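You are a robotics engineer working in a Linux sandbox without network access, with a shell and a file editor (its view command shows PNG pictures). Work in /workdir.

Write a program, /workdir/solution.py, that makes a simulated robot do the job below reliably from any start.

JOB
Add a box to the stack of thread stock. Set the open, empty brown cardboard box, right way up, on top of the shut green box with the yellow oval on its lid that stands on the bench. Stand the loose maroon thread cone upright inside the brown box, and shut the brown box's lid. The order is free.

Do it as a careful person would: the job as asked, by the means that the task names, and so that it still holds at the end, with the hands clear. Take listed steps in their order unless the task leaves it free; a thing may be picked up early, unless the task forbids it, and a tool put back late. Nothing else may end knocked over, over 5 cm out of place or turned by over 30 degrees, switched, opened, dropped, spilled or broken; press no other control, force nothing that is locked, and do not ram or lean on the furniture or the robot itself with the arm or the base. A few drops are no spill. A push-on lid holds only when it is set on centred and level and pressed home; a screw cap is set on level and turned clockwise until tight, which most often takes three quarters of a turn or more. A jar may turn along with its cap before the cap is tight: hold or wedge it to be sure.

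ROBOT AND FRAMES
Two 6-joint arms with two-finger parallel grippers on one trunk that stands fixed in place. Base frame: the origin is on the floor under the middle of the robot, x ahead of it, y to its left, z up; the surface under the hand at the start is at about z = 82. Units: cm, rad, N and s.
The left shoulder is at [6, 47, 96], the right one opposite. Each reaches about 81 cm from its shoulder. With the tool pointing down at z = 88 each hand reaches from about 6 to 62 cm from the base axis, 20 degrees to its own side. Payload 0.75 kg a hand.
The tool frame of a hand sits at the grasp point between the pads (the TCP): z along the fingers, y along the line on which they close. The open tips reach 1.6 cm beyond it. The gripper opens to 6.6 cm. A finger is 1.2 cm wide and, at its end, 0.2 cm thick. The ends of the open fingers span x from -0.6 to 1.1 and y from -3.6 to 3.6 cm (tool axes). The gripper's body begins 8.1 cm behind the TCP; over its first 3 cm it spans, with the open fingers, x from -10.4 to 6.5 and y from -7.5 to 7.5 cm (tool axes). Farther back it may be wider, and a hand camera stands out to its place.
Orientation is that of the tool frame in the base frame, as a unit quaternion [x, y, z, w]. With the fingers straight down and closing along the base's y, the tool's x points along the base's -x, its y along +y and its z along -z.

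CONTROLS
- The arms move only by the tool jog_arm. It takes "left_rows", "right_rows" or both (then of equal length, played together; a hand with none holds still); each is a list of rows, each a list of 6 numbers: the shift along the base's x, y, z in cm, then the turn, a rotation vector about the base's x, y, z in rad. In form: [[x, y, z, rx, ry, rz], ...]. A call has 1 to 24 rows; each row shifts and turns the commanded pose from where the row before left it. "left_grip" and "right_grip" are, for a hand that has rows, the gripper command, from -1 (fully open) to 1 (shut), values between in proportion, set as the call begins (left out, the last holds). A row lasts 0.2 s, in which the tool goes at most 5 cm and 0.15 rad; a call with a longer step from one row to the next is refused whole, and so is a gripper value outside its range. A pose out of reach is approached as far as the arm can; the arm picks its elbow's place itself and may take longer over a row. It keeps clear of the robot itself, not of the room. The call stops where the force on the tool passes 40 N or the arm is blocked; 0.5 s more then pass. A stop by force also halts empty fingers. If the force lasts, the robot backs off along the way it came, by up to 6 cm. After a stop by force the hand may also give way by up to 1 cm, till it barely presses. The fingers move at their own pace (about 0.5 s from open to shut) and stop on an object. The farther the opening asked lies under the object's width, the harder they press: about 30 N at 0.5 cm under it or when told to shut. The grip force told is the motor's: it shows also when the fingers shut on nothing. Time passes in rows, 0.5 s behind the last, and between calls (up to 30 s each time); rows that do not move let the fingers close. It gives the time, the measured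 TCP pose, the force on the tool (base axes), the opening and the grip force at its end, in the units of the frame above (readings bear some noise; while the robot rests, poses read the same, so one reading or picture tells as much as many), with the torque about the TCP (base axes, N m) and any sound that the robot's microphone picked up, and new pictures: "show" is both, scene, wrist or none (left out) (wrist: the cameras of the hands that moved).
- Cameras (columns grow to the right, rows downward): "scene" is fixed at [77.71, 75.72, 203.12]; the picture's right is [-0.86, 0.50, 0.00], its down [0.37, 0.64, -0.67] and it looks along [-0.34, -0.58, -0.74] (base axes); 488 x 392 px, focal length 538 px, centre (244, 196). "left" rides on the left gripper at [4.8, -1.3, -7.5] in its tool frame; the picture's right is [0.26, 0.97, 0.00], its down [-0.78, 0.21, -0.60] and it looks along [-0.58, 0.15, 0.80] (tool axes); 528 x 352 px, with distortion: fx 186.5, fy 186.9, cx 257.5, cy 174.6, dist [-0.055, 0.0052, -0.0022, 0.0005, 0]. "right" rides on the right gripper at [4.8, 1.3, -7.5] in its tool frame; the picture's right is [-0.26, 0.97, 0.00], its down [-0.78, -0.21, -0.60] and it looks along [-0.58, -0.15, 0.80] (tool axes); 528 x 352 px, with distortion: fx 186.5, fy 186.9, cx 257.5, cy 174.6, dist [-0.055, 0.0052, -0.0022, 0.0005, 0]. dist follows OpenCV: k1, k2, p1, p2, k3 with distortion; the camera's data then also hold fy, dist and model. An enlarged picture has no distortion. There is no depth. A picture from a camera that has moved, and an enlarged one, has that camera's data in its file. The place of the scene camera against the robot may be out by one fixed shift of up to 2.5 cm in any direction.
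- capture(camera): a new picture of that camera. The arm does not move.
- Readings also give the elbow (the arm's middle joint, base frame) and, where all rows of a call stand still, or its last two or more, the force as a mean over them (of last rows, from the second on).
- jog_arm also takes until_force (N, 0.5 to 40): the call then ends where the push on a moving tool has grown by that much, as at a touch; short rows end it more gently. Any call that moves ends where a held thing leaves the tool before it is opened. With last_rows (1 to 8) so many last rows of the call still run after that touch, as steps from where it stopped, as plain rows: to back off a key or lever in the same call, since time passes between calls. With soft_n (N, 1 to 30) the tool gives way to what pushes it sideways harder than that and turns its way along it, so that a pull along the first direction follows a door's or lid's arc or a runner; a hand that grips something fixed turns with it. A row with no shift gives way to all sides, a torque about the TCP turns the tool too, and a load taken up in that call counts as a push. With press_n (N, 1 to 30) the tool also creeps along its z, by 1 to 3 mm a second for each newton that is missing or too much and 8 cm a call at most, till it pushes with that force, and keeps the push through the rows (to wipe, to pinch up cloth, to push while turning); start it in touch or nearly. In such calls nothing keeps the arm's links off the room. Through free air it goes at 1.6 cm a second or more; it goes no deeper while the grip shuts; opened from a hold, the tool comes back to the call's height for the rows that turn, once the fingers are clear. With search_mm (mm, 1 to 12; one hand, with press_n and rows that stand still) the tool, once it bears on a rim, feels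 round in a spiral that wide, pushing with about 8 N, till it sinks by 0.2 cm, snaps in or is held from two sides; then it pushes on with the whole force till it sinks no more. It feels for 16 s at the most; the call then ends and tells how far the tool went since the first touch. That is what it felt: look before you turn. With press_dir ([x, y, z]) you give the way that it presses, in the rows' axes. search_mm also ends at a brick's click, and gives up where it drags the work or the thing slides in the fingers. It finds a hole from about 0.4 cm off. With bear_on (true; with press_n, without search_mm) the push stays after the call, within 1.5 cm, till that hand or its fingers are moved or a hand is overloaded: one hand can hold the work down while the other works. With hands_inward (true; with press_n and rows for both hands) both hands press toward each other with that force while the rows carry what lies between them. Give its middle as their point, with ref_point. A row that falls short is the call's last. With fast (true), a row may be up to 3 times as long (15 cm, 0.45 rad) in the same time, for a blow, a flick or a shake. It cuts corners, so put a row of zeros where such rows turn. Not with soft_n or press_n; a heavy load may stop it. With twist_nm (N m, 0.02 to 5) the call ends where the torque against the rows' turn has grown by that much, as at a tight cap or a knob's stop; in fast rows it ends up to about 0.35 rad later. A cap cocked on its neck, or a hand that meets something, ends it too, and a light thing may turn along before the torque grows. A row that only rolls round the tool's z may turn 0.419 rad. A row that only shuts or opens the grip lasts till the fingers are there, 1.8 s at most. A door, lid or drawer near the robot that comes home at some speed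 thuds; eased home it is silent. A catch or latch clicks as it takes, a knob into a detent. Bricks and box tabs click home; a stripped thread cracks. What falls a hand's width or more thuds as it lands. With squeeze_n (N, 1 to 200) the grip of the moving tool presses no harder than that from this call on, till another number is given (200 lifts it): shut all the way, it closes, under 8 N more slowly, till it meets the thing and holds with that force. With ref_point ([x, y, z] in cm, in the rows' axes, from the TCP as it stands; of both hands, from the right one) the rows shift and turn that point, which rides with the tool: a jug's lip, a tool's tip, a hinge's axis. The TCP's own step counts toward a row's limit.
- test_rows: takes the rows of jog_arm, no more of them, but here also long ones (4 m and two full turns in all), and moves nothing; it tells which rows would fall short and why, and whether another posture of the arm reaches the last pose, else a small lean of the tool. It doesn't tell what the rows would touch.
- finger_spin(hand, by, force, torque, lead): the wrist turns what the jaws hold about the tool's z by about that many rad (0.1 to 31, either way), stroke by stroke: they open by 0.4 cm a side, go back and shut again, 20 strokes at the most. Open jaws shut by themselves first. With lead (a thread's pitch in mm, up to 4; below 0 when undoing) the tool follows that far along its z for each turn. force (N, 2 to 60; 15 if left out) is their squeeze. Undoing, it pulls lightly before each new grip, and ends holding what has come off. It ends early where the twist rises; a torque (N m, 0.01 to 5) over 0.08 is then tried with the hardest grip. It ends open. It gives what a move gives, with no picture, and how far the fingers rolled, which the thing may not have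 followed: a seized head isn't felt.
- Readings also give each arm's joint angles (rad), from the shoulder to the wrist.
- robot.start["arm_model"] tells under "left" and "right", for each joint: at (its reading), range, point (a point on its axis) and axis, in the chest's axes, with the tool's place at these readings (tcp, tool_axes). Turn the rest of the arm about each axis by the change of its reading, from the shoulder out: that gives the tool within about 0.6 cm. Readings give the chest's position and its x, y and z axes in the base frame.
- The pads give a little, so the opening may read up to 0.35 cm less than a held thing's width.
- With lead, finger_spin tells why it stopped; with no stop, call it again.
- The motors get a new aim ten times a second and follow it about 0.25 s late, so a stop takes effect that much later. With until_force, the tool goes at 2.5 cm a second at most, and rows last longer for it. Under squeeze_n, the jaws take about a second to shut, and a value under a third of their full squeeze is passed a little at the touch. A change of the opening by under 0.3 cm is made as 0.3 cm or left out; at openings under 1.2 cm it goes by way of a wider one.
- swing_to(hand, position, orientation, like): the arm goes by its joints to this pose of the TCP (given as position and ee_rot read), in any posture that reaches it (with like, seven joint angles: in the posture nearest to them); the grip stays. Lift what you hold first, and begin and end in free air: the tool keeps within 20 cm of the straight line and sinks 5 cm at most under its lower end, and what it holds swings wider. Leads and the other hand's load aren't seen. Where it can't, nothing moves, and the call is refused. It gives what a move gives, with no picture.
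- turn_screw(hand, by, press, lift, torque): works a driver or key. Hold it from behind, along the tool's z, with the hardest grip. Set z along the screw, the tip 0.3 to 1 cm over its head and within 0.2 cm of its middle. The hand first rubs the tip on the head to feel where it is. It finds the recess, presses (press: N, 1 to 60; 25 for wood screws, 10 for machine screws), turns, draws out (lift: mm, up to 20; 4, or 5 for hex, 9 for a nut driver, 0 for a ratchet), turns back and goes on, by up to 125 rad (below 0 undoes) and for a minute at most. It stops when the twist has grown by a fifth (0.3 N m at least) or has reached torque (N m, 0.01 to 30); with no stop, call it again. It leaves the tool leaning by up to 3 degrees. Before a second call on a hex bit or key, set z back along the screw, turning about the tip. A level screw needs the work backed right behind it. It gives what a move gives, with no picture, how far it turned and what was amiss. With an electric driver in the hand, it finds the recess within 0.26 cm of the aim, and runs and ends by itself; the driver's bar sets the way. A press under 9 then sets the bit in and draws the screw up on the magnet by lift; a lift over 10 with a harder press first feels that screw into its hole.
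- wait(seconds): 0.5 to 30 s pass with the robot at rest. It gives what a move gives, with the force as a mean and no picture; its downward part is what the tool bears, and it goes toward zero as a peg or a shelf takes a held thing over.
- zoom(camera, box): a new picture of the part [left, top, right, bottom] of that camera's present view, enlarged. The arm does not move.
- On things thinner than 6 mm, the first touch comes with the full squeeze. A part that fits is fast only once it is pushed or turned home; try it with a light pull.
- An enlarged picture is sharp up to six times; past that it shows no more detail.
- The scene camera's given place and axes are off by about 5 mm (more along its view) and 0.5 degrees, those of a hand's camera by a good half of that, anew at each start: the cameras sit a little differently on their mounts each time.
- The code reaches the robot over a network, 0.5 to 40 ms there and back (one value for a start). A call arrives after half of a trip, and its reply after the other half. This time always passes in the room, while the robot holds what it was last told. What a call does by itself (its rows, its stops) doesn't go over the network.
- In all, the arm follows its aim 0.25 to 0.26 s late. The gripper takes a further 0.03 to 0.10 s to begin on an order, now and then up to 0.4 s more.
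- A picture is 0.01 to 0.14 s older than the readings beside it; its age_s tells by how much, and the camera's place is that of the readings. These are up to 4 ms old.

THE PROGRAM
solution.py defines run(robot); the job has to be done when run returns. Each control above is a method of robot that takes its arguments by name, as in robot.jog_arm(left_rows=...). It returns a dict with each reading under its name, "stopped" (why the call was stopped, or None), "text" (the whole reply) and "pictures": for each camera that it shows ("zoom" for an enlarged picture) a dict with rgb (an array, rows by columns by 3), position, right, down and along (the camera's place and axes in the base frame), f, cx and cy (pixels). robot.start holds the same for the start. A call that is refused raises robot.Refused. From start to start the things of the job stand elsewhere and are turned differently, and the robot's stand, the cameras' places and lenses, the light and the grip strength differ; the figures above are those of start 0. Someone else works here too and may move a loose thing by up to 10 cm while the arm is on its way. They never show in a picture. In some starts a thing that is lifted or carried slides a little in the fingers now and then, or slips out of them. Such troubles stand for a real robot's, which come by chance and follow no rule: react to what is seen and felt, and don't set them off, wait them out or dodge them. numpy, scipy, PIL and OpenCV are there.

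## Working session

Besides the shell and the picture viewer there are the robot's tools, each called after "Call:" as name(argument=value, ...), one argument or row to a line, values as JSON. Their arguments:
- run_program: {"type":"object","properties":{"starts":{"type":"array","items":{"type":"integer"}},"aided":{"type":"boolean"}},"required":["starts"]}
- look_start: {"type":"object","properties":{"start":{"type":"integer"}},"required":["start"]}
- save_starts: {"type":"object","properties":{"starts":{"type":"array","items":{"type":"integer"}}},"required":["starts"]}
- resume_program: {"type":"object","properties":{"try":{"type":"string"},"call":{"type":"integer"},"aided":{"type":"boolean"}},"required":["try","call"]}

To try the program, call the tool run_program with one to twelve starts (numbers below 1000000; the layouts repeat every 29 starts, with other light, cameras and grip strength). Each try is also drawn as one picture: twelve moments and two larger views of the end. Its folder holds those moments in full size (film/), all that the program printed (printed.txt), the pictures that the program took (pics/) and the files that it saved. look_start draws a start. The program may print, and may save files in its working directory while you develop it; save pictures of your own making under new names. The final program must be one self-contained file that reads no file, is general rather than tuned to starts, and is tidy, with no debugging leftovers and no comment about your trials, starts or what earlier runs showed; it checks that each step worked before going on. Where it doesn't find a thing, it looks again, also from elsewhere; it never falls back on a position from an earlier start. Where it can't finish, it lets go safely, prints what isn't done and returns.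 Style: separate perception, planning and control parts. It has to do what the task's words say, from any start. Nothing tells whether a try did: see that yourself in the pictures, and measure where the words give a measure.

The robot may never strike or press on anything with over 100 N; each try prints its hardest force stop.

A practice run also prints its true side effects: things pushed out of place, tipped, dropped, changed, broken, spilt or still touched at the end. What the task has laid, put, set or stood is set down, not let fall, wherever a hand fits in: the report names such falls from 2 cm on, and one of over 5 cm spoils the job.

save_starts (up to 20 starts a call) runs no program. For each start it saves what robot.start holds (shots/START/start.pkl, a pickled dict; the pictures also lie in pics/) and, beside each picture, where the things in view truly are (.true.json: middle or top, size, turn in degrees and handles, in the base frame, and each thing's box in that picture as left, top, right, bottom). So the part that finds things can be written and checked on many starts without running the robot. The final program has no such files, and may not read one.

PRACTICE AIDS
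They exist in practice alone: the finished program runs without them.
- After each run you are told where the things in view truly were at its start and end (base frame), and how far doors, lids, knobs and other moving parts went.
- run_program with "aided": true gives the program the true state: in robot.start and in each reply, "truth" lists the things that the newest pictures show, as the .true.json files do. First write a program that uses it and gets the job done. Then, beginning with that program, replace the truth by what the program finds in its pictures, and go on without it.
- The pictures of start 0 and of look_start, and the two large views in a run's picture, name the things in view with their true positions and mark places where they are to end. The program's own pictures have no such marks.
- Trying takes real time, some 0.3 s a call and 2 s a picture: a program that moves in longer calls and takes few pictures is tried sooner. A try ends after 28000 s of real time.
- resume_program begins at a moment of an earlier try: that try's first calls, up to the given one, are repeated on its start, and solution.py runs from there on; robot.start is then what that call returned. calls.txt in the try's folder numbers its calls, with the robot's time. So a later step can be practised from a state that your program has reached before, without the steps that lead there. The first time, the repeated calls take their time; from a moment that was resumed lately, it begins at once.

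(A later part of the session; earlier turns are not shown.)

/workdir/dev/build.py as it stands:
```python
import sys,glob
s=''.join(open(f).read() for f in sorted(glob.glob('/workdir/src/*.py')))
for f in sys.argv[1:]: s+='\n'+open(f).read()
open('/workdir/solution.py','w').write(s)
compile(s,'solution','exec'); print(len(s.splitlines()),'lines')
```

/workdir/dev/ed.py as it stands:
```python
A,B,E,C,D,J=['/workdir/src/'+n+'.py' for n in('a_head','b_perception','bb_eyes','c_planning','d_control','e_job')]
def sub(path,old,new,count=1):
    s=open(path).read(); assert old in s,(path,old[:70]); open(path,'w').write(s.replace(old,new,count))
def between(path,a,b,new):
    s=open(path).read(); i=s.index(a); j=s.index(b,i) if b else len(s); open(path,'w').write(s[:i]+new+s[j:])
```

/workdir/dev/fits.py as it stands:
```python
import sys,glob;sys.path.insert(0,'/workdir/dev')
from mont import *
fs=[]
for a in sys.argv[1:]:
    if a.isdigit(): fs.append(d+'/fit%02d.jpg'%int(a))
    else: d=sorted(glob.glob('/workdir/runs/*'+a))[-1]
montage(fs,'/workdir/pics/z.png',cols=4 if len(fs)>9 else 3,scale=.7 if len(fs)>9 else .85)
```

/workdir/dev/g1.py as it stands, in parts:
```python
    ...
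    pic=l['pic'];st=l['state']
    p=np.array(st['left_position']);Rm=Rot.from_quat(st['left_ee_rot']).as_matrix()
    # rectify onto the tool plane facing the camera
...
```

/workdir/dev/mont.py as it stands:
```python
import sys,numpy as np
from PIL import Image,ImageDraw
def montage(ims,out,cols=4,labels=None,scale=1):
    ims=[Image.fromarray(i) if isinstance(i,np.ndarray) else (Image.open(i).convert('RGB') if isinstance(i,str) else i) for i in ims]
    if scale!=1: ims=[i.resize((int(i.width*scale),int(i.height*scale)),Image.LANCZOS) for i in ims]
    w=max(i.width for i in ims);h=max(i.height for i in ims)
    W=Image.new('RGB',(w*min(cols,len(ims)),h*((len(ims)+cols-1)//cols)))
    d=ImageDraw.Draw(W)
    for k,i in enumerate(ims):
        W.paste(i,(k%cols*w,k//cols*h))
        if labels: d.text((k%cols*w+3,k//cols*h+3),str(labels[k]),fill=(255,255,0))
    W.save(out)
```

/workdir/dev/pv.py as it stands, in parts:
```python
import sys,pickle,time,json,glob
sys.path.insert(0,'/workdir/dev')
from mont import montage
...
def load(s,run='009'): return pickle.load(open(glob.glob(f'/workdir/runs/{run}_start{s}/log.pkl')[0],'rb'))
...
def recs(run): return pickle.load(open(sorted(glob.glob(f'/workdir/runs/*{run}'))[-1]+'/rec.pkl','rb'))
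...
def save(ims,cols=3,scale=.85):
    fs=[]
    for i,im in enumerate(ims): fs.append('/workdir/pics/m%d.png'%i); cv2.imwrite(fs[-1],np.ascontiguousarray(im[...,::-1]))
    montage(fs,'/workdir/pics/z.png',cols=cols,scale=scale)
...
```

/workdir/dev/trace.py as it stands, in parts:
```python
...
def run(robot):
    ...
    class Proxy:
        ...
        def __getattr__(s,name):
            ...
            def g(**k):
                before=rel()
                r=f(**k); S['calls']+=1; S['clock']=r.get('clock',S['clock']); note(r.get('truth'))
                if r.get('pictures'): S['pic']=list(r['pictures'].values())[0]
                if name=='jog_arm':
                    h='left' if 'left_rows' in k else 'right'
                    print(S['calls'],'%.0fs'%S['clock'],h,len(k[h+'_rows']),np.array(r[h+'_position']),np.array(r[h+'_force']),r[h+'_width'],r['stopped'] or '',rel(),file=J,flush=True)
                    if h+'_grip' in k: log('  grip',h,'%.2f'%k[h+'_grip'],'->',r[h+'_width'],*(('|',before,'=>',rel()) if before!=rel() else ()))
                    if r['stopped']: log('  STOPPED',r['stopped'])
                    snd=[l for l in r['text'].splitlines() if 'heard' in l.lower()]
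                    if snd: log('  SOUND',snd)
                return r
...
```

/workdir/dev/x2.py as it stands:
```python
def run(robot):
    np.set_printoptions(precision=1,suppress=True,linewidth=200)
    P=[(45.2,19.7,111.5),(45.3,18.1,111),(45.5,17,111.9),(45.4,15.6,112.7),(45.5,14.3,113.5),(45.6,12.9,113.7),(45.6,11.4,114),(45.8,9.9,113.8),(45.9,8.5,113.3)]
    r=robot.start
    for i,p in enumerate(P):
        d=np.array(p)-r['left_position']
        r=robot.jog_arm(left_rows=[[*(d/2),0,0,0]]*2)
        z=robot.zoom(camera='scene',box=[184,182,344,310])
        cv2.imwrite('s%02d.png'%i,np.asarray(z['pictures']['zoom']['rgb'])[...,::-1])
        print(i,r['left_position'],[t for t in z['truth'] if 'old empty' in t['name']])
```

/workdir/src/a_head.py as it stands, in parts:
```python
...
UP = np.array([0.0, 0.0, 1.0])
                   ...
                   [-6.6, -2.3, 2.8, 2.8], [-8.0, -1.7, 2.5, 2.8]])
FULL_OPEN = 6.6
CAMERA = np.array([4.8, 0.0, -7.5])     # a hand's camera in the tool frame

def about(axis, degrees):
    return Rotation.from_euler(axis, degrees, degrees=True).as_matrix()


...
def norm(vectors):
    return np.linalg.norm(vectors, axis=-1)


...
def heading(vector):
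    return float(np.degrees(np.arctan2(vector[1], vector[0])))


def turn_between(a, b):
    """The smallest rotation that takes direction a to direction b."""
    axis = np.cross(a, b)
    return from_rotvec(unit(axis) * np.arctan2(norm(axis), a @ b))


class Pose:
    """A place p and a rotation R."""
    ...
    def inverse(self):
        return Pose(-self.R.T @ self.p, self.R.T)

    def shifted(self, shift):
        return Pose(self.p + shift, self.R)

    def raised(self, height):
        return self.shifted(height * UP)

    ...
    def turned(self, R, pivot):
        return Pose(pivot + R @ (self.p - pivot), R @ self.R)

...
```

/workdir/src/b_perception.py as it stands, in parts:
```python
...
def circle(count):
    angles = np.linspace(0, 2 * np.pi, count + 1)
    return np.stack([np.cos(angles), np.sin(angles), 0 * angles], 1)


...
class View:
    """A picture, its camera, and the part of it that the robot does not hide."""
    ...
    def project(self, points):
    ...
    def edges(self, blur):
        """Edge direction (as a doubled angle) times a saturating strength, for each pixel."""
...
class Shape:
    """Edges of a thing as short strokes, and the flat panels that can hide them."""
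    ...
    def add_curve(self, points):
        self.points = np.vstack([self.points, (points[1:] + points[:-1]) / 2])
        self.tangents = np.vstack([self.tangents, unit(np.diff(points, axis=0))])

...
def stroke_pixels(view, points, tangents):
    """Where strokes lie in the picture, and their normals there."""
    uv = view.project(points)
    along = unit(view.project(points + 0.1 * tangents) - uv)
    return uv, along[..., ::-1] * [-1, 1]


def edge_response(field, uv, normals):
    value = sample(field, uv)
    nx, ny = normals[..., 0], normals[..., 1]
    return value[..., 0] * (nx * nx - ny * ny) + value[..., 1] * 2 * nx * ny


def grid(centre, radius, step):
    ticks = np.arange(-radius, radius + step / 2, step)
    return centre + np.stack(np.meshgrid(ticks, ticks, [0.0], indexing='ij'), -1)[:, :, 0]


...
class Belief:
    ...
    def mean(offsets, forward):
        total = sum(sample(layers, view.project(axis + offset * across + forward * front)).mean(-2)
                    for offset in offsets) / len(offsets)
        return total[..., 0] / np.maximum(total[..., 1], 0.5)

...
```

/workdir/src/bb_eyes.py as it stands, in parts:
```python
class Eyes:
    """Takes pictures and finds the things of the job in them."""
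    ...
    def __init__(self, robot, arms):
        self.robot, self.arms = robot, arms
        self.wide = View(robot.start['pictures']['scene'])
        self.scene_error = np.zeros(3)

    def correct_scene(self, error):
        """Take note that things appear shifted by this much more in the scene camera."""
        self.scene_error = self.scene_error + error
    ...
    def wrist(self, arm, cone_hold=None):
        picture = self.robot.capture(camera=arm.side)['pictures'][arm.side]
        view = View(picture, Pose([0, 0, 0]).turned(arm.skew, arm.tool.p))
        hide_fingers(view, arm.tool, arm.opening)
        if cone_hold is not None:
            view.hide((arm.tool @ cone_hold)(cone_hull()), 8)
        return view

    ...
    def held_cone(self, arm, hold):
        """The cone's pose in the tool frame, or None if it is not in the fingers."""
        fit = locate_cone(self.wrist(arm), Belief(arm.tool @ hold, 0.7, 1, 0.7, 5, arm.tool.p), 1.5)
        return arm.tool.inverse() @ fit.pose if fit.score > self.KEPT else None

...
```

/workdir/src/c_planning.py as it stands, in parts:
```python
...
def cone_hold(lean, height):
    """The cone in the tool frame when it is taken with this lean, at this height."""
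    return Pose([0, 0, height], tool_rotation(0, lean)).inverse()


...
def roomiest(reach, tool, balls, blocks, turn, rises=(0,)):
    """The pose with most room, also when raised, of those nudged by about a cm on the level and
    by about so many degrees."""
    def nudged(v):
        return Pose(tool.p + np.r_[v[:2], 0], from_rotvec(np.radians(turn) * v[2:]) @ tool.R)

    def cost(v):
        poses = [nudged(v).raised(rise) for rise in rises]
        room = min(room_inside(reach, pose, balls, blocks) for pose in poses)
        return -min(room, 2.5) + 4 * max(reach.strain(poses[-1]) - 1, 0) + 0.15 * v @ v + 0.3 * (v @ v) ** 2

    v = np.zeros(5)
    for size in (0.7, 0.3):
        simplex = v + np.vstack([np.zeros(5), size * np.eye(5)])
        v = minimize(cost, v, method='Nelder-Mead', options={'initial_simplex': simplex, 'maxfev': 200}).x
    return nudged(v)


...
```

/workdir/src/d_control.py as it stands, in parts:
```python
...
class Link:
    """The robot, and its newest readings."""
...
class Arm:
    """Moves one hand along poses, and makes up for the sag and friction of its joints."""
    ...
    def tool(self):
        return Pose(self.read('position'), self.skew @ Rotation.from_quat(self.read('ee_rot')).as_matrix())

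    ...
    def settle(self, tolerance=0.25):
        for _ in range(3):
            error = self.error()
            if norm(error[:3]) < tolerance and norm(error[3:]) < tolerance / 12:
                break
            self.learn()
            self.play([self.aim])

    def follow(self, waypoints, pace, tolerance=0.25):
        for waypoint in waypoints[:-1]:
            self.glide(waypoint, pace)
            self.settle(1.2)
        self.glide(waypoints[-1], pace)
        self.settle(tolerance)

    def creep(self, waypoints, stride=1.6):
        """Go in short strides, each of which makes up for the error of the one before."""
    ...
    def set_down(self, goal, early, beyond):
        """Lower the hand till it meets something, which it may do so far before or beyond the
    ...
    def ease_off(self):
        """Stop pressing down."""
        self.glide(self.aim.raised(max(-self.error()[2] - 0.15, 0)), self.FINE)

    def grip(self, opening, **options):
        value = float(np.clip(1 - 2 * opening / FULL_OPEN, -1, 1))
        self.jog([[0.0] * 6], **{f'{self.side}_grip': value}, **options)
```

```bash
cd /workdir; for s in 9 15; do sed -n '/look_inside/,$p' runs/018_start$s/trace.txt | cut -c1-150 | grep -v "creep drift\|grip\| G scene" | head -30; echo; done
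```

```text
159 look_inside B/G[ 1.6 -2.9 -0. ] y2 t0 C/B[ 2.  -1.6 -0.1] t0 L110 maxtilt 0
163   fit34 B wrist 0.53/132 s1 t2.8 d[ 1.  -0.3  0.5] err[ 1.4 -0.7  0.3] y1 t*0 
163       -> left err [ 0.8 -0.4 -0. ] y0 skew [-3.2  4.8  0.5]
164   fit35 C wrist 0.63/74 s0 t0.3 d[ 0.1 -0.2  0.1] err[ 1.1 -0.5 -0. ] y0 t*0 
170   fit37 B scene 0.60/116 s2 t0.4 d[-1.3 -0.5  0. ] err[-0.5 -0.9  0.1] y-0 t*0 
170   refresh lid 110 off [ 2.1 -3.  11.8] yaw 2
170 shut_lid B/G[ 1.6 -2.9 -0. ] y2 t0 C/B[ 2.  -1.6 -0.1] t0 L110 maxtilt 0
178   fit38 B wrist 0.71/106 s2 t2.7 d[-0.3  1.  -0.3] err[-0.5  0.2 -0.2] y1 t*0 
178       -> right err [0.  0.3 0.2] y0 skew [-0.5 -3.6  0.7]
204   set_down True at -0.5 stretch 51.1 lean 48
211   fit39 B wrist 0.66/53 s0 t0.2 d[-0.1  0.1  0.1] err[ 0.1 -0.1  0.3] y1 t*0 
211       -> right err [ 0.1 -0.1  0.2] y1 skew [-0.5 -3.7  0.6]
215   fit41 B scene 0.43/98 s0 t0.1 d[-0.5  0.6  0. ] err[-0.4  0.5  0.1] y1 t*0 far0.44@13
215   refresh lid 4 off [ 0.2 -3.  11.8] yaw 2
215 shut_lid B/G[ 1.2 -3.  -0. ] y1 t0 C/B[ 2.1 -1.5 -0.1] t0 L-0 maxtilt 0
222   fit42 B wrist 0.72/76 s0 t0.4 d[ 0.5 -0.3 -0. ] err[0.1 0.2 0. ] y1 t*0 
222       -> right err [0.1 0.3 0.1] y1 skew [-0.2 -3.8  0.7]
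236   set_down True at -0.6 stretch 51.8 lean 41
242   fit43 B wrist 0.67/53 s0 t0.2 d[0.  0.2 0.2] err[0.1 0.  0.3] y1 t*0 
242       -> right err [0.1 0.  0.2] y1 skew [-0.4 -3.9  0.6]
246   fit45 B scene 0.44/97 s0 t0.1 d[-0.6  0.3  0. ] err[-0.4  0.3  0.1] y1 t*0 
246   refresh lid 4 off [ 0.  -3.  11.8] yaw 2
246 shut_lid B/G[ 0.8 -3.  -0. ] y1 t0 C/B[ 2.  -1.5 -0.1] t0 L-0 maxtilt 0
252   fit46 B wrist 0.71/76 s0 t0.2 d[ 0.5 -0.1 -0. ] err[0.1 0.3 0. ] y1 t*0 
252       -> right err [0.1 0.3 0.1] y1 skew [-0.2 -3.9  0.7]
266   set_down True at -0.6 stretch 51.8 lean 41
272   fit47 B wrist 0.65/53 s0 t0.1 d[0.1 0.  0.1] err[ 0.1 -0.1  0.2] y1 t*0 
272       -> right err [ 0.1 -0.1  0.2] y1 skew [-0.2 -4.   0.7]
276   fit49 B scene 0.48/96 s0 t0.2 d[-0.5 -0.   0. ] err[-0.4 -0.1  0.1] y1 t*0 
276   refresh lid 4 off [ 0.  -3.  11.8] yaw 1

126 look_inside B/G[ 0.4 -4.2 -0. ] y0 t0 C/B[ 2.  -1.8 -0.1] t0 L110 maxtilt 0
130   fit29 B wrist 0.56/139 s1 t1.5 d[-0.1 -0.8 -0.2] err[-0.7 -0.8 -0.3] y-2 t*0 
130       -> left err [-0.7 -0.3 -0.3] y-0 skew [ 1.6 -0.4 -0.2]
131   fit30 C wrist 0.61/71 s1 t0.4 d[ 0.8  0.2 -0.4] err[ 0.4 -0.2 -0.7] y0 t*0 
137   fit32 B scene 0.73/228 s0 t0.2 d[-0.5  0.1  0. ] err[-1.2 -0.2  0.1] y0 t*0 
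137   refresh lid 112 off [ 0.3 -4.4 11.8] yaw -0
137 shut_lid B/G[ 0.4 -4.2 -0. ] y0 t0 C/B[ 2.  -1.8 -0.1] t0 L110 maxtilt 0
144   fit33 B wrist 0.70/110 s3 t0.6 d[ 1.2  0.6 -0.6] err[ 0.   0.3 -0.5] y-1 t*0 
144       -> right err [-0.3  0.4 -0.6] y0 skew [2.5 1.5 0.2]
166   SOUND ['heard: thud']
168   set_down True at 0.6 stretch 52.3 lean 49
174   fit34 B wrist 0.63/53 s0 t0.2 d[-0.1  0.  -0. ] err[-0.4  0.3 -0.6] y0 t*0 
174       -> right err [-0.3  0.4 -0.6] y0 skew [2.7 1.3 0.1]
178   fit36 B scene 0.65/121 s1 t0.2 d[-0.7 -0.7 -0. ] err[-1.  -0.3  0. ] y-0 t*0 
178   refresh lid 4 off [ 0.4 -4.2 11.8] yaw -1
178 shut_lid B/G[ 0.3 -4.2 -0. ] y0 t0 C/B[ 1.9 -1.8 -0.1] t0 L-0 maxtilt 0
183   fit37 B wrist 0.69/80 s2 t0.2 d[ 0.7  0.5 -0.4] err[-0.3  0.2 -0.4] y0 t*0 
183       -> right err [-0.3  0.2 -0.4] y0 skew [ 2.8  1.6 -0.1]
196   set_down True at 0.6 stretch 52.9 lean 48
202   fit38 B wrist 0.64/52 s1 t0.4 d[-0.   0.2 -0.2] err[-0.3  0.4 -0.6] y0 t*0 
202       -> right err [-0.3  0.4 -0.5] y0 skew [ 3.1  1.5 -0.1]
206   fit40 B scene 0.65/121 s1 t0.2 d[-0.7 -0.7 -0. ] err[-1.  -0.3  0. ] y-0 t*0 
206   refresh lid 4 off [ 0.4 -4.2 11.8] yaw -1
206 shut_lid B/G[ 0.3 -4.2 -0. ] y0 t0 C/B[ 1.9 -1.8 -0.1] t0 L-0 maxtilt 0
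212   fit41 B wrist 0.69/78 s1 t0.1 d[ 0.7  0.6 -0.4] err[-0.3  0.2 -0.3] y0 t*0 
212       -> right err [-0.2  0.2 -0.3] y0 skew [ 3.2  1.5 -0.2]
224   set_down True at 0.6 stretch 52.7 lean 49
230   fit42 B wrist 0.64/53 s0 t0.3 d[-0.1  0.1 -0.1] err[-0.3  0.4 -0.5] y0 t*0 
230       -> right err [-0.3  0.4 -0.4] y0 skew [ 3.4  1.4 -0.3]
234   fit44 B scene 0.65/121 s1 t0.2 d[-0.7 -0.8 -0. ] err[-1.  -0.3  0. ] y-0 t*0 
```

```bash
cd /workdir; cat > dev/x5.py <<'EOF'
def run(robot):
    np.set_printoptions(precision=2,suppress=True)
    a=Arm(Link(robot),'left'); e=Eyes.__new__(Eyes); e.robot=robot
    R=a.aim.R; az=heading(np.cross(R[:,1],UP)); d=about('z',az)[:,0]
    meant=cone_hold(25,5.9); hold=meant; home=a.aim
    def look():
        global_hold=e.held_cone(a,hold)
        if global_hold is None: return None
        return Pose(global_hold.p,turn_between(meant.R[:,2],global_hold.R[:,2])@meant.R)
    def tip(h): return 'tip%s l%.0f'%(h.inverse()([0,0,1.6]),np.degrees(np.arccos(-h.R[2,2])))
    for off in (0.0,-0.4,-0.8,-1.1,0.3,-0.2,0.6):
        for _ in range(2):
            hold=look(); t=hold.inverse()([0,0,1.6]); c=a.tool@hold
            a.creep([a.aim.shifted(c.R@[off-t[0],-t[1],4.45-t[2]])],.5); a.settle(.1); hold=a.tool.inverse()@c
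        hold=look(); s='off %.1f before %s'%(off,tip(hold))
        try:
            a.grip(0,squeeze_n=18); home=a.aim; a.creep([a.aim.raised(1.0)]); hold=look(); s+=' | W %.2f %s'%(a.opening,tip(hold))
            top=a.aim
            for k in range(4):
                a.follow([top.shifted([0,5,1]).turned(about('y',12),top.p),top],Arm.CARRY,1)
            hold=look(); s+=' | W %.2f %s'%(a.opening,tip(hold))
            a.set_down(home,1,1); a.ease_off()
        except Setback as x: s+=' LOST'
        print(s); a.grip(6.6)
EOF
python dev/build.py dev/x5.py; sed -n 20,26p runs/018_start7/calls.txt | cut -c1-120
```

```text
1827 lines
20 32.2 s jog_arm
21 32.2 s capture
22 33.1 s jog_arm
23 33.9 s jog_arm
24 35.6 s jog_arm
25 36.7 s jog_arm
26 37.6 s jog_arm
```

Call:
resume_program(
  try="018_start7",
  call=23,
  aided=true,
)

```text
start 7: the program ran to its end; ended at 223 s after 218 calls; force stops 0; side effects: none; picture: runs/019_start7/film.png
truly, at the start (base frame, cm): old empty box middle [60.0, -23.8, 86.8], turned -127.0 degrees; top of the Tajuleem box of red thread top [50.0, 0.0, 93.8], turned -90.0 degrees; thread cone middle [39.9, 10.8, 86.4], turned 44.0 degrees; heap box top [60.0, -23.8, 82.3], turned -127.0 degrees; lid middle [64.9, -17.3, 98.0], turned to 110.0 degrees (shut 0.0, open 130.0); thread cone middle [40.0, 2.7, 87.7], turned -90.0 degrees; lid middle [50.0, -0.6, 93.6], turned to -0.0 degrees (shut 0.0, open 130.0); thread cone middle [40.0, -2.4, 87.7], turned -53.0 degrees; Tajuleem box of red thread middle [50.0, 0.0, 87.7], turned -90.0 degrees
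truly, at the end (base frame, cm): old empty box middle [60.0, -23.8, 86.8], turned -127.0 degrees; top of the Tajuleem box of red thread top [50.0, 0.0, 93.8], turned -90.0 degrees; thread cone middle [39.6, 9.0, 86.4], turned 32.0 degrees; lid middle [64.9, -17.3, 98.0], turned to 110.0 degrees (shut 0.0, open 130.0); Tajuleem box of red thread middle [50.0, 0.0, 87.7], turned -90.0 degrees; lid middle [50.0, -0.6, 93.6], turned to -0.0 degrees (shut 0.0, open 130.0); sample drawer middle [49.6, 1.0, 70.2], slid to 0.0 (shut 0.0, open 32.0); thread cone middle [69.0, 22.0, 87.4], turned 20.0 degrees; rubber stamp middle [61.0, 33.0, 85.9], turned -90.0 degrees; thread cone middle [77.0, 15.0, 87.4], turned -80.0 degrees; thread cone middle [77.0, 23.0, 87.4], turned 70.0 degrees; ink pad middle [76.0, 36.0, 82.8], turned -90.0 degrees
truly, parts that move: lid turns from 0 (shut) to 130 (open) degrees: 110 at the start, 110 to 110 on the way, 110 at the end; lid turns from 0 (shut) to 130 (open) degrees: -0 at the start, -0 to -0 on the way, -0 at the end; lid turns from 0 (shut) to 130 (open) degrees: 110 at the start, 110 to 110 on the way, 110 at the end; sample drawer slides from 0 (shut) to 320 (open) mm: 0 at the start, 0 to 0 on the way, 0 at the end
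off 0.0 before tip[-0.19  0.12  3.8 ] l27 | W 3.81 tip[-0.48  0.12  3.6 ] l28 | W 3.81 tip[-0.45  0.11  3.65] l27
off -0.4 before tip[-0.42  0.24  4.98] l25 | W 3.53 tip[-0.27  0.28  5.08] l26 | W 3.38 tip[-0.51  0.39  5.51] l28
off -0.8 before tip[-0.42  0.17  5.14] l27 | W 3.56 tip[-0.37  0.26  5.13] l26 | W 3.50 tip[-0.47  0.24  5.22] l26
off -1.1 before tip[-0.85  0.02  4.82] l27 | W 3.47 tip[-1.01  0.19  4.8 ] l27 | W 3.22 tip[-1.46  0.22  4.86] l30
off 0.3 before tip[0.06 0.06 4.48] l27 | W 3.69 tip[0.13 0.23 4.54] l27 | W 3.69 tip[0.08 0.24 4.59] l27
off -0.2 before tip[0.03 0.06 4.83] l26 | W 3.69 tip[-0.22  0.24  4.61] l27 | W 3.69 tip[-0.21  0.27  4.59] l26
off 0.6 before tip[0.69 0.17 4.48] l25 | W 3.72 tip[0.49 0.16 4.43] l25 | W 3.63 tip[0.64 0.18 4.85] l23
```

```bash
cd /workdir; cat > dev/t17.py <<'EOF'
from pv import *
ims=[]
for s in (7,6,23,12):
    st=pickle.load(open(f'/workdir/shots/{s}/start.pkl','rb')); v=View(st['pictures']['left'])
    tool=Pose(st['left_position'],Rotation.from_quat(st['left_ee_rot']).as_matrix()); w=st['left_width']/2
    for side in (-1,1):
        c=v.project(tool([0,side*w,0.6])); K=7; x0,y0=int(c[0])-32,int(c[1])-28
        im=(255*(v.rgb[y0:y0+56,x0:x0+64]/255.)**.5).astype(np.uint8); im=cv2.resize(im,None,fx=K,fy=K,interpolation=cv2.INTER_CUBIC)
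        for x in (-.6,.6):
            for z in (1.6,0,-1):
                p=(v.project(tool([x,side*w,z]))-[x0,y0]+.5)*K; cv2.circle(im,(int(p[0]),int(p[1])),3,(0,255,255) if x>0 else (255,255,0),-1)
        cv2.putText(im,str(s),(4,16),0,.6,(255,255,0),2); ims.append(im)
save(ims,cols=4,scale=.75)
EOF
cd dev; python t17.py
```

```text
(no output)
```

View /workdir/pics/z.png

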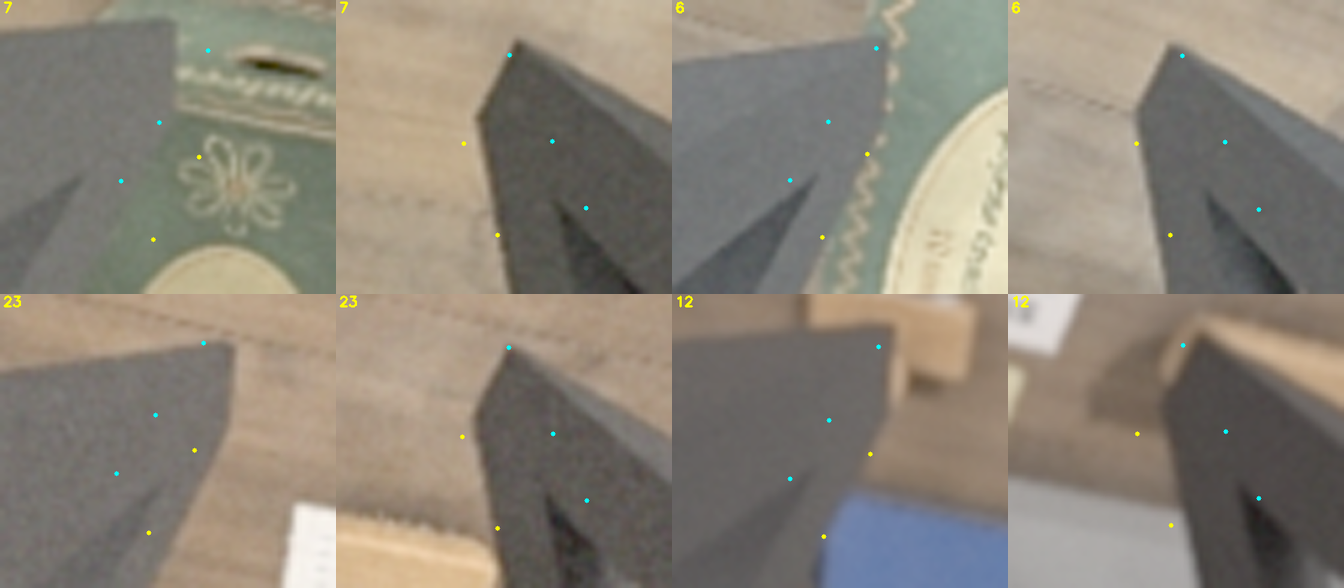

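```bash
cd /workdir; cat > dev/t18.py <<'EOF'
from pv import *
data=[]
for s in range(40):
    st=pickle.load(open(f'/workdir/shots/{s}/start.pkl','rb'))
    for h in('left','right'):
        v=View(st['pictures'][h]); tool=Pose(st[h+'_position'],Rotation.from_quat(st[h+'_ee_rot']).as_matrix()); v.edges(0)
        data.append((s,h,v,tool,st[h+'_width']))
def shape_of(p,w):
    xa,xb,k,ox,oy,ta,z=p; sh=Shape(); sh.slack=.05
    for side in(-1,1):
        pts=np.array([[xa+2*ox,ta+2*oy,z-2],[xa,ta,z]]),np.array([[xa,0,z],[xb,0,z]]),np.array([[xb,0,z],[xb-2.5*k,0,z-2.5]])
        for a,b in pts: sh.add_curve((np.linspace(a,b,7)+[0,w/2,0])*[1,side,1])
    return sh
T=np.array(list(itertools.product(np.arange(-.9,.91,.075),repeat=3))); 
def best(v,tool,sh,T):
    P=tool(sh.points[None]+T[:,None]); uv,n=stroke_pixels(v,P,sh.tangents@tool.R.T)
    sc=edge_response(v.edges(0),uv,n).mean(1); i=np.argmax(sc); return T[i],sc[i]
p=np.array([.65,-.35,.15,.3,.45,.05,1.6])
for it in range(3):
    sol=[best(v,tool,shape_of(p,w),T) for s,h,v,tool,w in data]
    D=np.array([t for t,_ in sol]); S=np.array([s for _,s in sol]); print(it,p,'score',S.mean(),np.percentile(S,[0,10,50]),'mean',D.mean(0),'std',D.std(0),flush=True)
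    loc=np.array(list(itertools.product((-.05,0,.05),repeat=3)))
    def cost(q): 
        sh=shape_of(np.r_[q,p[6]],6.6); return -np.mean([best(v,tool,sh,t+loc)[1] for (s,h,v,tool,w),t in zip(data,D)])
    p[:6]=minimize(cost,p[:6],method='Nelder-Mead',options=dict(maxfev=250,initial_simplex=p[:6]+np.vstack([np.zeros(6),.07*np.eye(6)]))).x
sol=[best(v,tool,shape_of(p,w),T) for s,h,v,tool,w in data]; D=np.array([t for t,_ in sol]); S=np.array([s for _,s in sol])
print(p,'mean L',D[::2].mean(0),'R',D[1::2].mean(0),'std',D.std(0),np.sort(S)[:8])
for s in(7,6,23,12,9,15): print(s,D[2*s],S[2*s])
EOF
cd dev; time python t18.py
```

```text
0 [ 0.65 -0.35  0.15  0.3   0.45  0.05  1.6 ] score 0.7717126623674897 [0.63 0.68 0.78] mean [ 0.09 -0.03 -0.05] std [0.27 0.16 0.28]
1 [ 0.54 -0.24  0.18  0.3   0.16  0.58  1.6 ] score 0.8207952982407125 [0.67 0.74 0.82] mean [ 0.1  -0.03  0.03] std [0.28 0.17 0.3 ]
2 [ 0.54 -0.23  0.19  0.29  0.19  0.57  1.6 ] score 0.8211441045578296 [0.67 0.74 0.82] mean [ 0.1  -0.03  0.03] std [0.28 0.16 0.3 ]
[ 0.59 -0.2   0.18  0.28  0.22  0.53  1.6 ] mean L [ 0.05 -0.04  0.03] R [ 0.07 -0.02  0.04] std [0.27 0.16 0.3 ] [0.67 0.67 0.7  0.7  0.71 0.73 0.73 0.74]
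7 [ 0.22 -0.23 -0.38] 0.7392725591504234
6 [-0.38  0.15  0.82] 0.7754509058007623
23 [-0.3   0.22  0.45] 0.8186324388615527
12 [ 0.07  0.07 -0.  ] 0.834216680675324
9 [-0.15  0.22  0.07] 0.8741580555508472
15 [ 0.75  0.07 -0.23] 0.8972234414322658
real	0m48.417s
user	0m44.381s
sys	0m4.483s
```

```bash
cd /workdir; cat > dev/e3.py <<'EOF'
import sys; sys.path.insert(0,'/workdir/dev')
from ed import *
sub(A,'FULL_OPEN = 6.6\n','''FINGERTIP = np.array([[[1.21, 0.97, -0.4], [0.65, 0.53, 1.6]], [[0.65, 0, 1.6], [-0.14, 0, 1.6]],
                      [[-0.14, 0, 1.6], [-0.59, 0, -0.9]]])     # the edges that its camera sees
TIP = np.array([0.0, 0.0, 1.6])
FULL_OPEN = 6.6
''')
sub(B,'''def grid(centre''','''def mount_error(view, tool, opening):
    """By how much a hand's camera sees things shifted, in the tool frame, as the fingertips tell."""
    shape = Shape()
    for side, (a, b) in itertools.product((-1, 1), FINGERTIP):
        shape.add_curve((np.linspace(a, b, 7) + [0, opening / 2, 0]) * [1, side, 1])
    shifts = np.array(list(itertools.product(np.arange(-1, 1.01, 0.07), repeat=3)))
    uv, normals = stroke_pixels(view, tool(shape.points + shifts[:, None]), shape.tangents @ tool.R.T)
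    scores = edge_response(view.edges(0), uv, normals).mean(1) - 0.03 * norm(shifts) ** 2
    if scores.max() < 0.55:
        return np.zeros(3)
    return np.average(shifts, 0, np.exp((scores - scores.max()) / 0.01))


def grid(centre''')
sub(E,'''        self.scene_error = np.zeros(3)
''','''        self.scene_error = np.zeros(3)
        self.mount_errors = {arm.side: mount_error(View(robot.start['pictures'][arm.side]), arm.tool, arm.opening)
                             for arm in arms}
''')
sub(E,'''        view = View(picture, Pose([0, 0, 0]).turned(arm.skew, arm.tool.p))
''','''        correction = Pose([0, 0, 0]).turned(arm.skew, arm.tool.p)
        view = View(picture, correction.shifted(-arm.tool.R @ self.mount_errors[arm.side]))
''')
EOF
python dev/e3.py; cat > dev/t19.py <<'EOF'
from pv import *
for s in(7,23,6,12,9,15):
    st=pickle.load(open(f'/workdir/shots/{s}/start.pkl','rb')); h='left'; pic=st['pictures'][h]
    tool=Pose(st[h+'_position'],Rotation.from_quat(st[h+'_ee_rot']).as_matrix()); out=[mount_error(View(pic),tool,st[h+'_width'])]; last=None
    for r in recs(f'018_start{s}'):
        if r['phase']=='take_cone' and len(out)<5 and r['pic']['rgb'] is not last and (last is None or (r['pic']['rgb']!=last).any()):
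            last=r['pic']['rgb']; out.append(mount_error(View(dict(pic,rgb=last)),tool,6.6))
    print(s,*out)
EOF
cd dev; time python t19.py
```

```text
7 [ 0.18 -0.23 -0.39] [ 0.18 -0.23 -0.42] [ 0.17 -0.23 -0.4 ] [ 0.19 -0.23 -0.4 ] [ 0.19 -0.22 -0.43]
23 [-0.37  0.19  0.41] [-0.36  0.19  0.36] [-0.36  0.19  0.35] [-0.35  0.19  0.35] [-0.37  0.19  0.44]
6 [-0.28 -0.    0.38] [-0.29  0.04  0.4 ] [-0.29  0.05  0.41] [-0.3  -0.02  0.38] [-0.3  -0.02  0.42]
12 [ 0.02  0.09 -0.03] [ 0.03  0.11 -0.04] [ 0.03  0.12 -0.03] [0.03 0.11 0.03] [0.   0.09 0.04]
9 [-0.18  0.26  0.03] [-0.2   0.26  0.02] [-0.19  0.26  0.01] [-0.17  0.24 -0.06] [-0.18  0.26  0.08]
15 [ 0.69  0.05 -0.22] [ 0.69  0.05 -0.21] [ 0.69  0.05 -0.2 ] [ 0.7   0.05 -0.28] [ 0.7   0.05 -0.25]
real	0m6.852s
user	0m5.994s
sys	0m1.073s
```

```bash
cd /workdir; python dev/fits.py 018_start7 26 30 18 018_start23 20 22 018_start12 86 88 39 018_start6 48
```

```text
(no output)
```

View /workdir/pics/z.png

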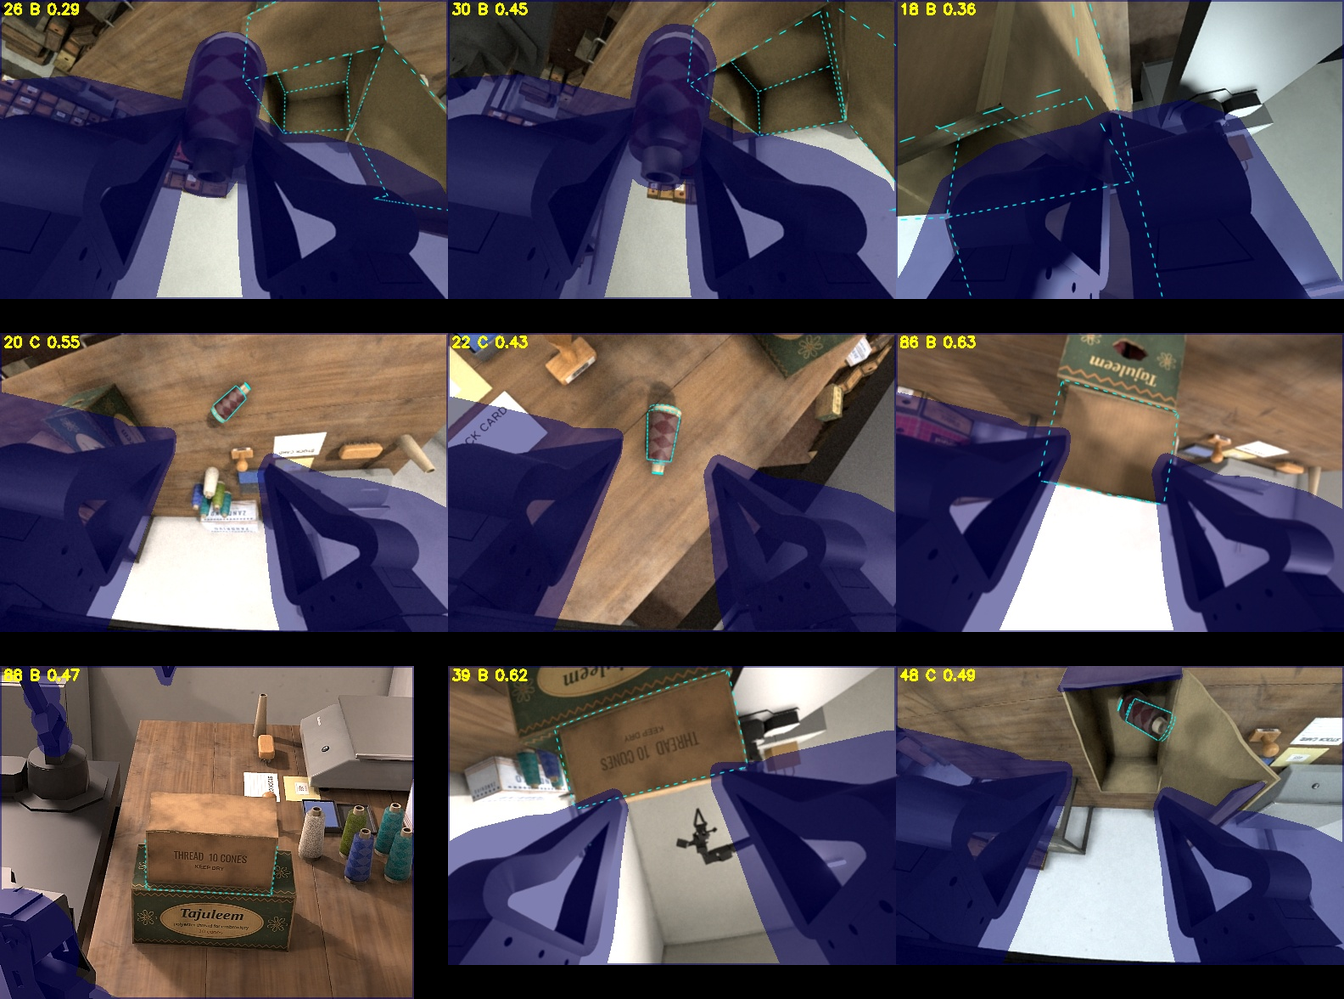

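```bash
cd /workdir; for s in 9 15 12; do sed -n '/put_box/,/put_cone/p' runs/018_start$s/trace.txt | cut -c1-150 | grep -v "creep drift\| G scene\|-> right"; done; grep -h "G scene" runs/018_start9/trace.txt | cut -c1-100 | sed -n 3,9p
```

```text
 49 put_box B/G[ 24.    1.6 -11.8] y-119 t0 C/B[ 30.3 -42.4   3.2] t2 L110 maxtilt 0
 52   fit16 B wrist 0.41/48 s2 t3.7 d[ 0.2 -0.3 -1.1] err[ 0.3 -0.6 -0.5] y-4 t*1 held
 54   fit17 B wrist 0.39/51 s0 t4.6 d[ 0.2 -0.1 -0.2] err[ 0.4 -0.5 -0.7] y-5 t*1 held
 60   fit18 B wrist 0.46/54 s0 t0.6 d[ 0.1  0.1 -0.1] err[ 0.1 -0.4 -1.1] y-4 t*3 held
 61   fit19 B scene 0.44/111 s7 t3.3 d[-0.3 -0.5  0.6] err[-0.3 -1.2 -0.7] y0 t*3 
 74   set_down True at -1.1 stretch 56.8 lean 26
 76   fit21 B scene 0.56/89 s1 t4.6 d[0.4 1.1 0.2] err[-0.1 -0.2 -0.8] y2 t*0 
 84   set_down True at 0.6 stretch 57.5 lean 23
 86   fit23 B scene 0.55/92 s1 t1.3 d[-0.4 -1.   0.1] err[-0.4  0.9  0.6] y-1 t*3 
 99   set_down True at -0.1 stretch 57.0 lean 24
101   fit25 B scene 0.59/97 s1 t3.9 d[ 0.2  1.  -0.1] err[-0.2  0.8 -0.1] y1 t*0 
102   grip right -0.27 -> 4.16 | B/G[ 1.5 -2.9  0.1] y2 t0 C/B[-29.3  -0.5  -8.9] t2 L110 => B/G[ 1.6 -2.9 -0. ] y2 t0 C/B[-29.4  -0.5  -8.8] t2 L110
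112   fit28 B scene 0.61/119 s5 t0.5 d[ 0.1 -2.3  0. ] err[-0.3 -0.8  0.1] y0 t*0 
112   refresh lid 110 off [ 1.8 -2.9 11.8] yaw 2
112 put_cone B/G[ 1.6 -2.9 -0. ] y2 t0 C/B[-29.4  -0.5  -8.8] t2 L110 maxtilt 6
 46 put_box B/G[ 27.9   5.  -11.8] y-26 t0 C/B[-45.8 -32.5   3.3] t1 L110 maxtilt 0
 49   fit15 B wrist 0.36/13 s0 t1.6 d[-0.1  0.1 -0. ] err[-0.7 -0.1  0. ] y0 t*2 held
 51   fit16 B wrist 0.37/14 s0 t1.4 d[-0.   0.1 -0.3] err[-0.6 -0.  -0.1] y-0 t*3 held
 56   fit17 B wrist 0.37/14 s0 t1.2 d[ 0.  0. -0.] err[-0.5  0.2 -0.1] y-1 t*4 held
 57   fit18 B scene 0.70/176 s2 t3.6 d[-1.1 -0.3 -0. ] err[-1.3  0.  -0.1] y0 t*4 
 68   set_down True at -0.2 stretch 51.7 lean 46
 70   fit20 B scene 0.70/179 s0 t0.3 d[ 0.2 -0.2  0.3] err[-1.2 -0.1 -0. ] y1 t*0 
 71   grip right -0.27 -> 4.2 | B/G[ 0.4 -4.2  0.1] y-1 t0 C/B[-28.   -0.4  -8.7] t1 L110 => B/G[ 0.4 -4.2 -0. ] y-1 t0 C/B[-28.   -0.4  -8.6] t1 L110
 81   fit23 B scene 0.70/206 s0 t0.2 d[-0.   0.2  0. ] err[-1.2 -0.1  0.1] y1 t*0 
 81   refresh lid 112 off [ 0.2 -4.5 11.8] yaw -1
 81 put_cone B/G[ 0.4 -4.2 -0. ] y-1 t0 C/B[-28.   -0.4  -8.7] t1 L110 maxtilt 4
 49 put_box B/G[ 22.7   2.9 -11.8] y-53 t0 C/B[-26.3 -45.2   4.5] t3 L110 maxtilt 0
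 52   fit18 B wrist 0.40/45 s2 t2.0 d[ 0.2  0.3 -0.5] err[ 0.3  0.2 -0.6] y-1 t*1 held
 54   fit19 B wrist 0.46/47 s0 t2.1 d[-0.1  0.2 -0. ] err[ 0.2  0.4 -0.6] y-2 t*2 held
 57   fit20 B wrist 0.43/46 s0 t0.4 d[-0.   0.2 -0.1] err[-0.3  0.2 -1.1] y-2 t*4 held
 58   fit21 B scene 0.69/127 s7 t1.7 d[1.1 1.9 0.6] err[ 1.   2.  -0.6] y-2 t*4 
 67   set_down True at -0.5 stretch 51.0 lean 33
 69   fit23 B scene 0.72/118 s0 t0.9 d[-0.   0.1  0.1] err[ 0.8  2.  -0.6] y-1 t*1 
 81   set_down True at -0.2 stretch 51.7 lean 33
 83   fit25 B scene 0.70/116 s0 t0.5 d[-0.1 -0.4  0.1] err[0.8 0.9 0. ] y-0 t*0 
 84   grip right -0.27 -> 4.19 | B/G[ 0.2 -2.7 -0. ] y1 t0 C/B[-29.3  -0.2  -7.4] t3 L110 => B/G[ 0.3 -2.7 -0. ] y1 t0 C/B[-29.4  -0.2  -7.4] t3 L110
 94   fit28 B scene 0.73/165 s0 t0.0 d[-0.1  0.3  0. ] err[0.6 0.8 0.1] y0 t*0 
 94   refresh lid 110 off [ 0.3 -2.7 11.8] yaw 1
 94 put_cone B/G[ 0.3 -2.7 -0. ] y1 t0 C/B[-29.4  -0.2  -7.5] t3 L110 maxtilt 4
 31   fit12 G scene 0.76/167 s0 t0.2 d[ 0.  -0.1  0. ] err[-0.4 -0.6  0. ] y0 t*0 
 61   fit20 G scene 0.72/126 s0 t0.1 d[0.  0.1 0. ] err[-0.4 -0.5  0. ] y0 t*0 
 76   fit22 G scene 0.71/98 s0 t0.0 d[0.1 0.  0. ] err[-0.3 -0.5  0. ] y0 t*0 
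 86   fit24 G scene 0.69/105 s0 t0.0 d[-0.  0.  0.] err[-0.3 -0.5  0. ] y0 t*0 
101   fit26 G scene 0.71/96 s0 t0.0 d[ 0.1 -0.   0. ] err[-0.2 -0.5  0. ] y0 t*0 
111   fit27 G scene 0.72/94 s0 t0.1 d[-0.  0.  0.] err[-0.3 -0.5  0. ] y0 t*0 
169   fit36 G scene 0.76/148 s0 t0.1 d[-0.   0.1  0. ] err[-0.4 -0.4  0. ] y0 t*0 
```

```bash
cd /workdir; cat > dev/t20.py <<'EOF'
import re,glob,sys
for d in sorted(glob.glob('/workdir/runs/'+sys.argv[1]+'*')):
    J={}
    for l in open(d+'/jogs.txt'):
        m=re.match(r'(\d+) \d+s (\w+) (\d+) \[([^\]]*)\] \[([^\]]*)\]',l); J[int(m[1])]=(m[2],float(m[4].split()[2]),float(m[5].split()[2]))
    n=0
    for l in open(d+'/trace.txt'):
        if 'set_down' in l and n<5:
            n+=1; c=int(l.split()[0]); ks=[k for k in range(c-11,c+1) if k in J and J[k][0]==J[c][0]]
            print(d[-7:],J[c][0][0],' '.join('%.1f'%(J[a][1]-J[b][1]) for a,b in zip(ks,ks[1:])),'| F',' '.join('%.0f'%J[k][2] for k in ks[-5:]),'|',' '.join(l.split()[2:7]))
EOF
python dev/t20.py 018; python dev/t20.py 014_start6
```

```text
start12 r 3.6 -1.9 0.6 0.4 0.4 0.5 0.4 0.4 0.4 | F 5 3 5 5 5 | True at -0.5 stretch 51.0
start12 r -0.9 -2.4 1.6 0.1 0.7 0.6 0.6 0.5 0.2 0.3 0.0 | F 7 9 8 13 18 | True at -0.2 stretch 51.7
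start12 l 0.4 1.3 0.5 1.5 0.3 1.2 0.8 0.0 0.0 0.1 0.0 | F 8 11 12 14 16 | True at 0.2 stretch 55.3
start12 l 0.8 0.7 0.6 0.8 1.1 0.6 1.0 0.7 0.6 0.3 0.0 | F 8 10 8 11 19 | True at 0.4 stretch 49.4
start12 l 0.6 0.7 1.3 0.8 0.6 0.2 0.0 | F 7 7 6 14 18 | True at 0.4 stretch 49.6
start15 r 0.1 0.0 -0.4 0.4 0.8 0.2 0.3 0.7 0.3 0.0 | F 5 5 5 5 9 | True at -0.2 stretch 51.7
start15 l 1.0 0.6 1.1 1.1 0.6 0.8 0.4 0.7 0.0 0.0 0.0 | F 6 9 12 12 15 | True at 0.2 stretch 54.7
start15 l 0.6 0.8 0.9 0.4 1.3 0.9 0.4 1.4 0.4 0.1 0.0 | F 6 8 9 15 16 | True at 0.6 stretch 52.3
start15 l 0.7 1.0 0.8 1.0 0.6 0.0 0.0 | F 8 7 12 15 18 | True at 0.6 stretch 52.9
start15 l 0.5 1.1 0.4 1.1 0.7 0.1 0.0 | F 8 7 9 14 15 | True at 0.6 stretch 52.7
_start6 r 2.0 -0.3 0.1 1.0 0.4 0.6 0.4 0.3 0.0 | F 7 6 7 9 15 | True at -0.4 stretch 53.0
_start6 r -0.2 -1.6 1.0 -1.6 0.7 0.5 0.4 0.4 0.3 0.1 | F 2 3 3 3 7 | True at 0.1 stretch 52.0
_start7 r 2.1 2.3 -1.5 0.4 0.6 0.2 0.5 0.4 0.3 | F 3 3 3 4 4 | True at -0.1 stretch 50.7
_start9 r 1.0 0.5 0.4 0.0 0.8 0.6 0.6 0.6 0.1 0.0 0.1 | F 8 11 12 14 16 | True at -1.1 stretch 56.8
_start9 r 0.1 0.0 -0.7 -1.1 -0.2 0.3 0.3 0.6 0.5 0.1 | F -6 7 8 10 17 | True at 0.6 stretch 57.5
_start9 r 0.1 -0.2 -0.4 -0.8 0.1 0.3 0.8 0.7 0.5 0.5 0.0 | F 7 6 9 8 10 | True at -0.1 stretch 57.0
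_start9 l 0.7 0.8 0.7 0.6 0.7 0.8 0.5 0.6 0.0 0.0 0.1 | F 7 6 13 18 20 | True at -0.1 stretch 55.0
_start9 l 0.6 0.9 1.0 1.0 0.2 1.4 0.3 0.5 0.2 0.6 0.0 | F 9 7 9 9 13 | True at -0.5 stretch 51.1
_start6 r 0.2 0.0 0.0 -1.3 -1.2 -0.1 0.8 1.7 0.1 0.1 0.1 | F 6 7 14 27 35 | True at 2.2 stretch 34.5
_start6 r 1.0 1.1 0.0 -0.2 -0.1 0.7 0.8 0.5 0.1 0.1 | F 6 6 6 10 14 | True at 0.2 stretch 51.9
_start6 l 0.7 1.1 1.1 1.4 1.3 1.6 0.2 0.3 0.0 0.0 | F -11 6 12 18 20 | True at 0.1 stretch 56.2
_start6 l 0.7 0.8 0.8 0.6 0.9 0.9 1.0 0.5 0.7 0.2 0.0 | F 9 9 9 14 17 | True at 0.6 stretch 51.1
```

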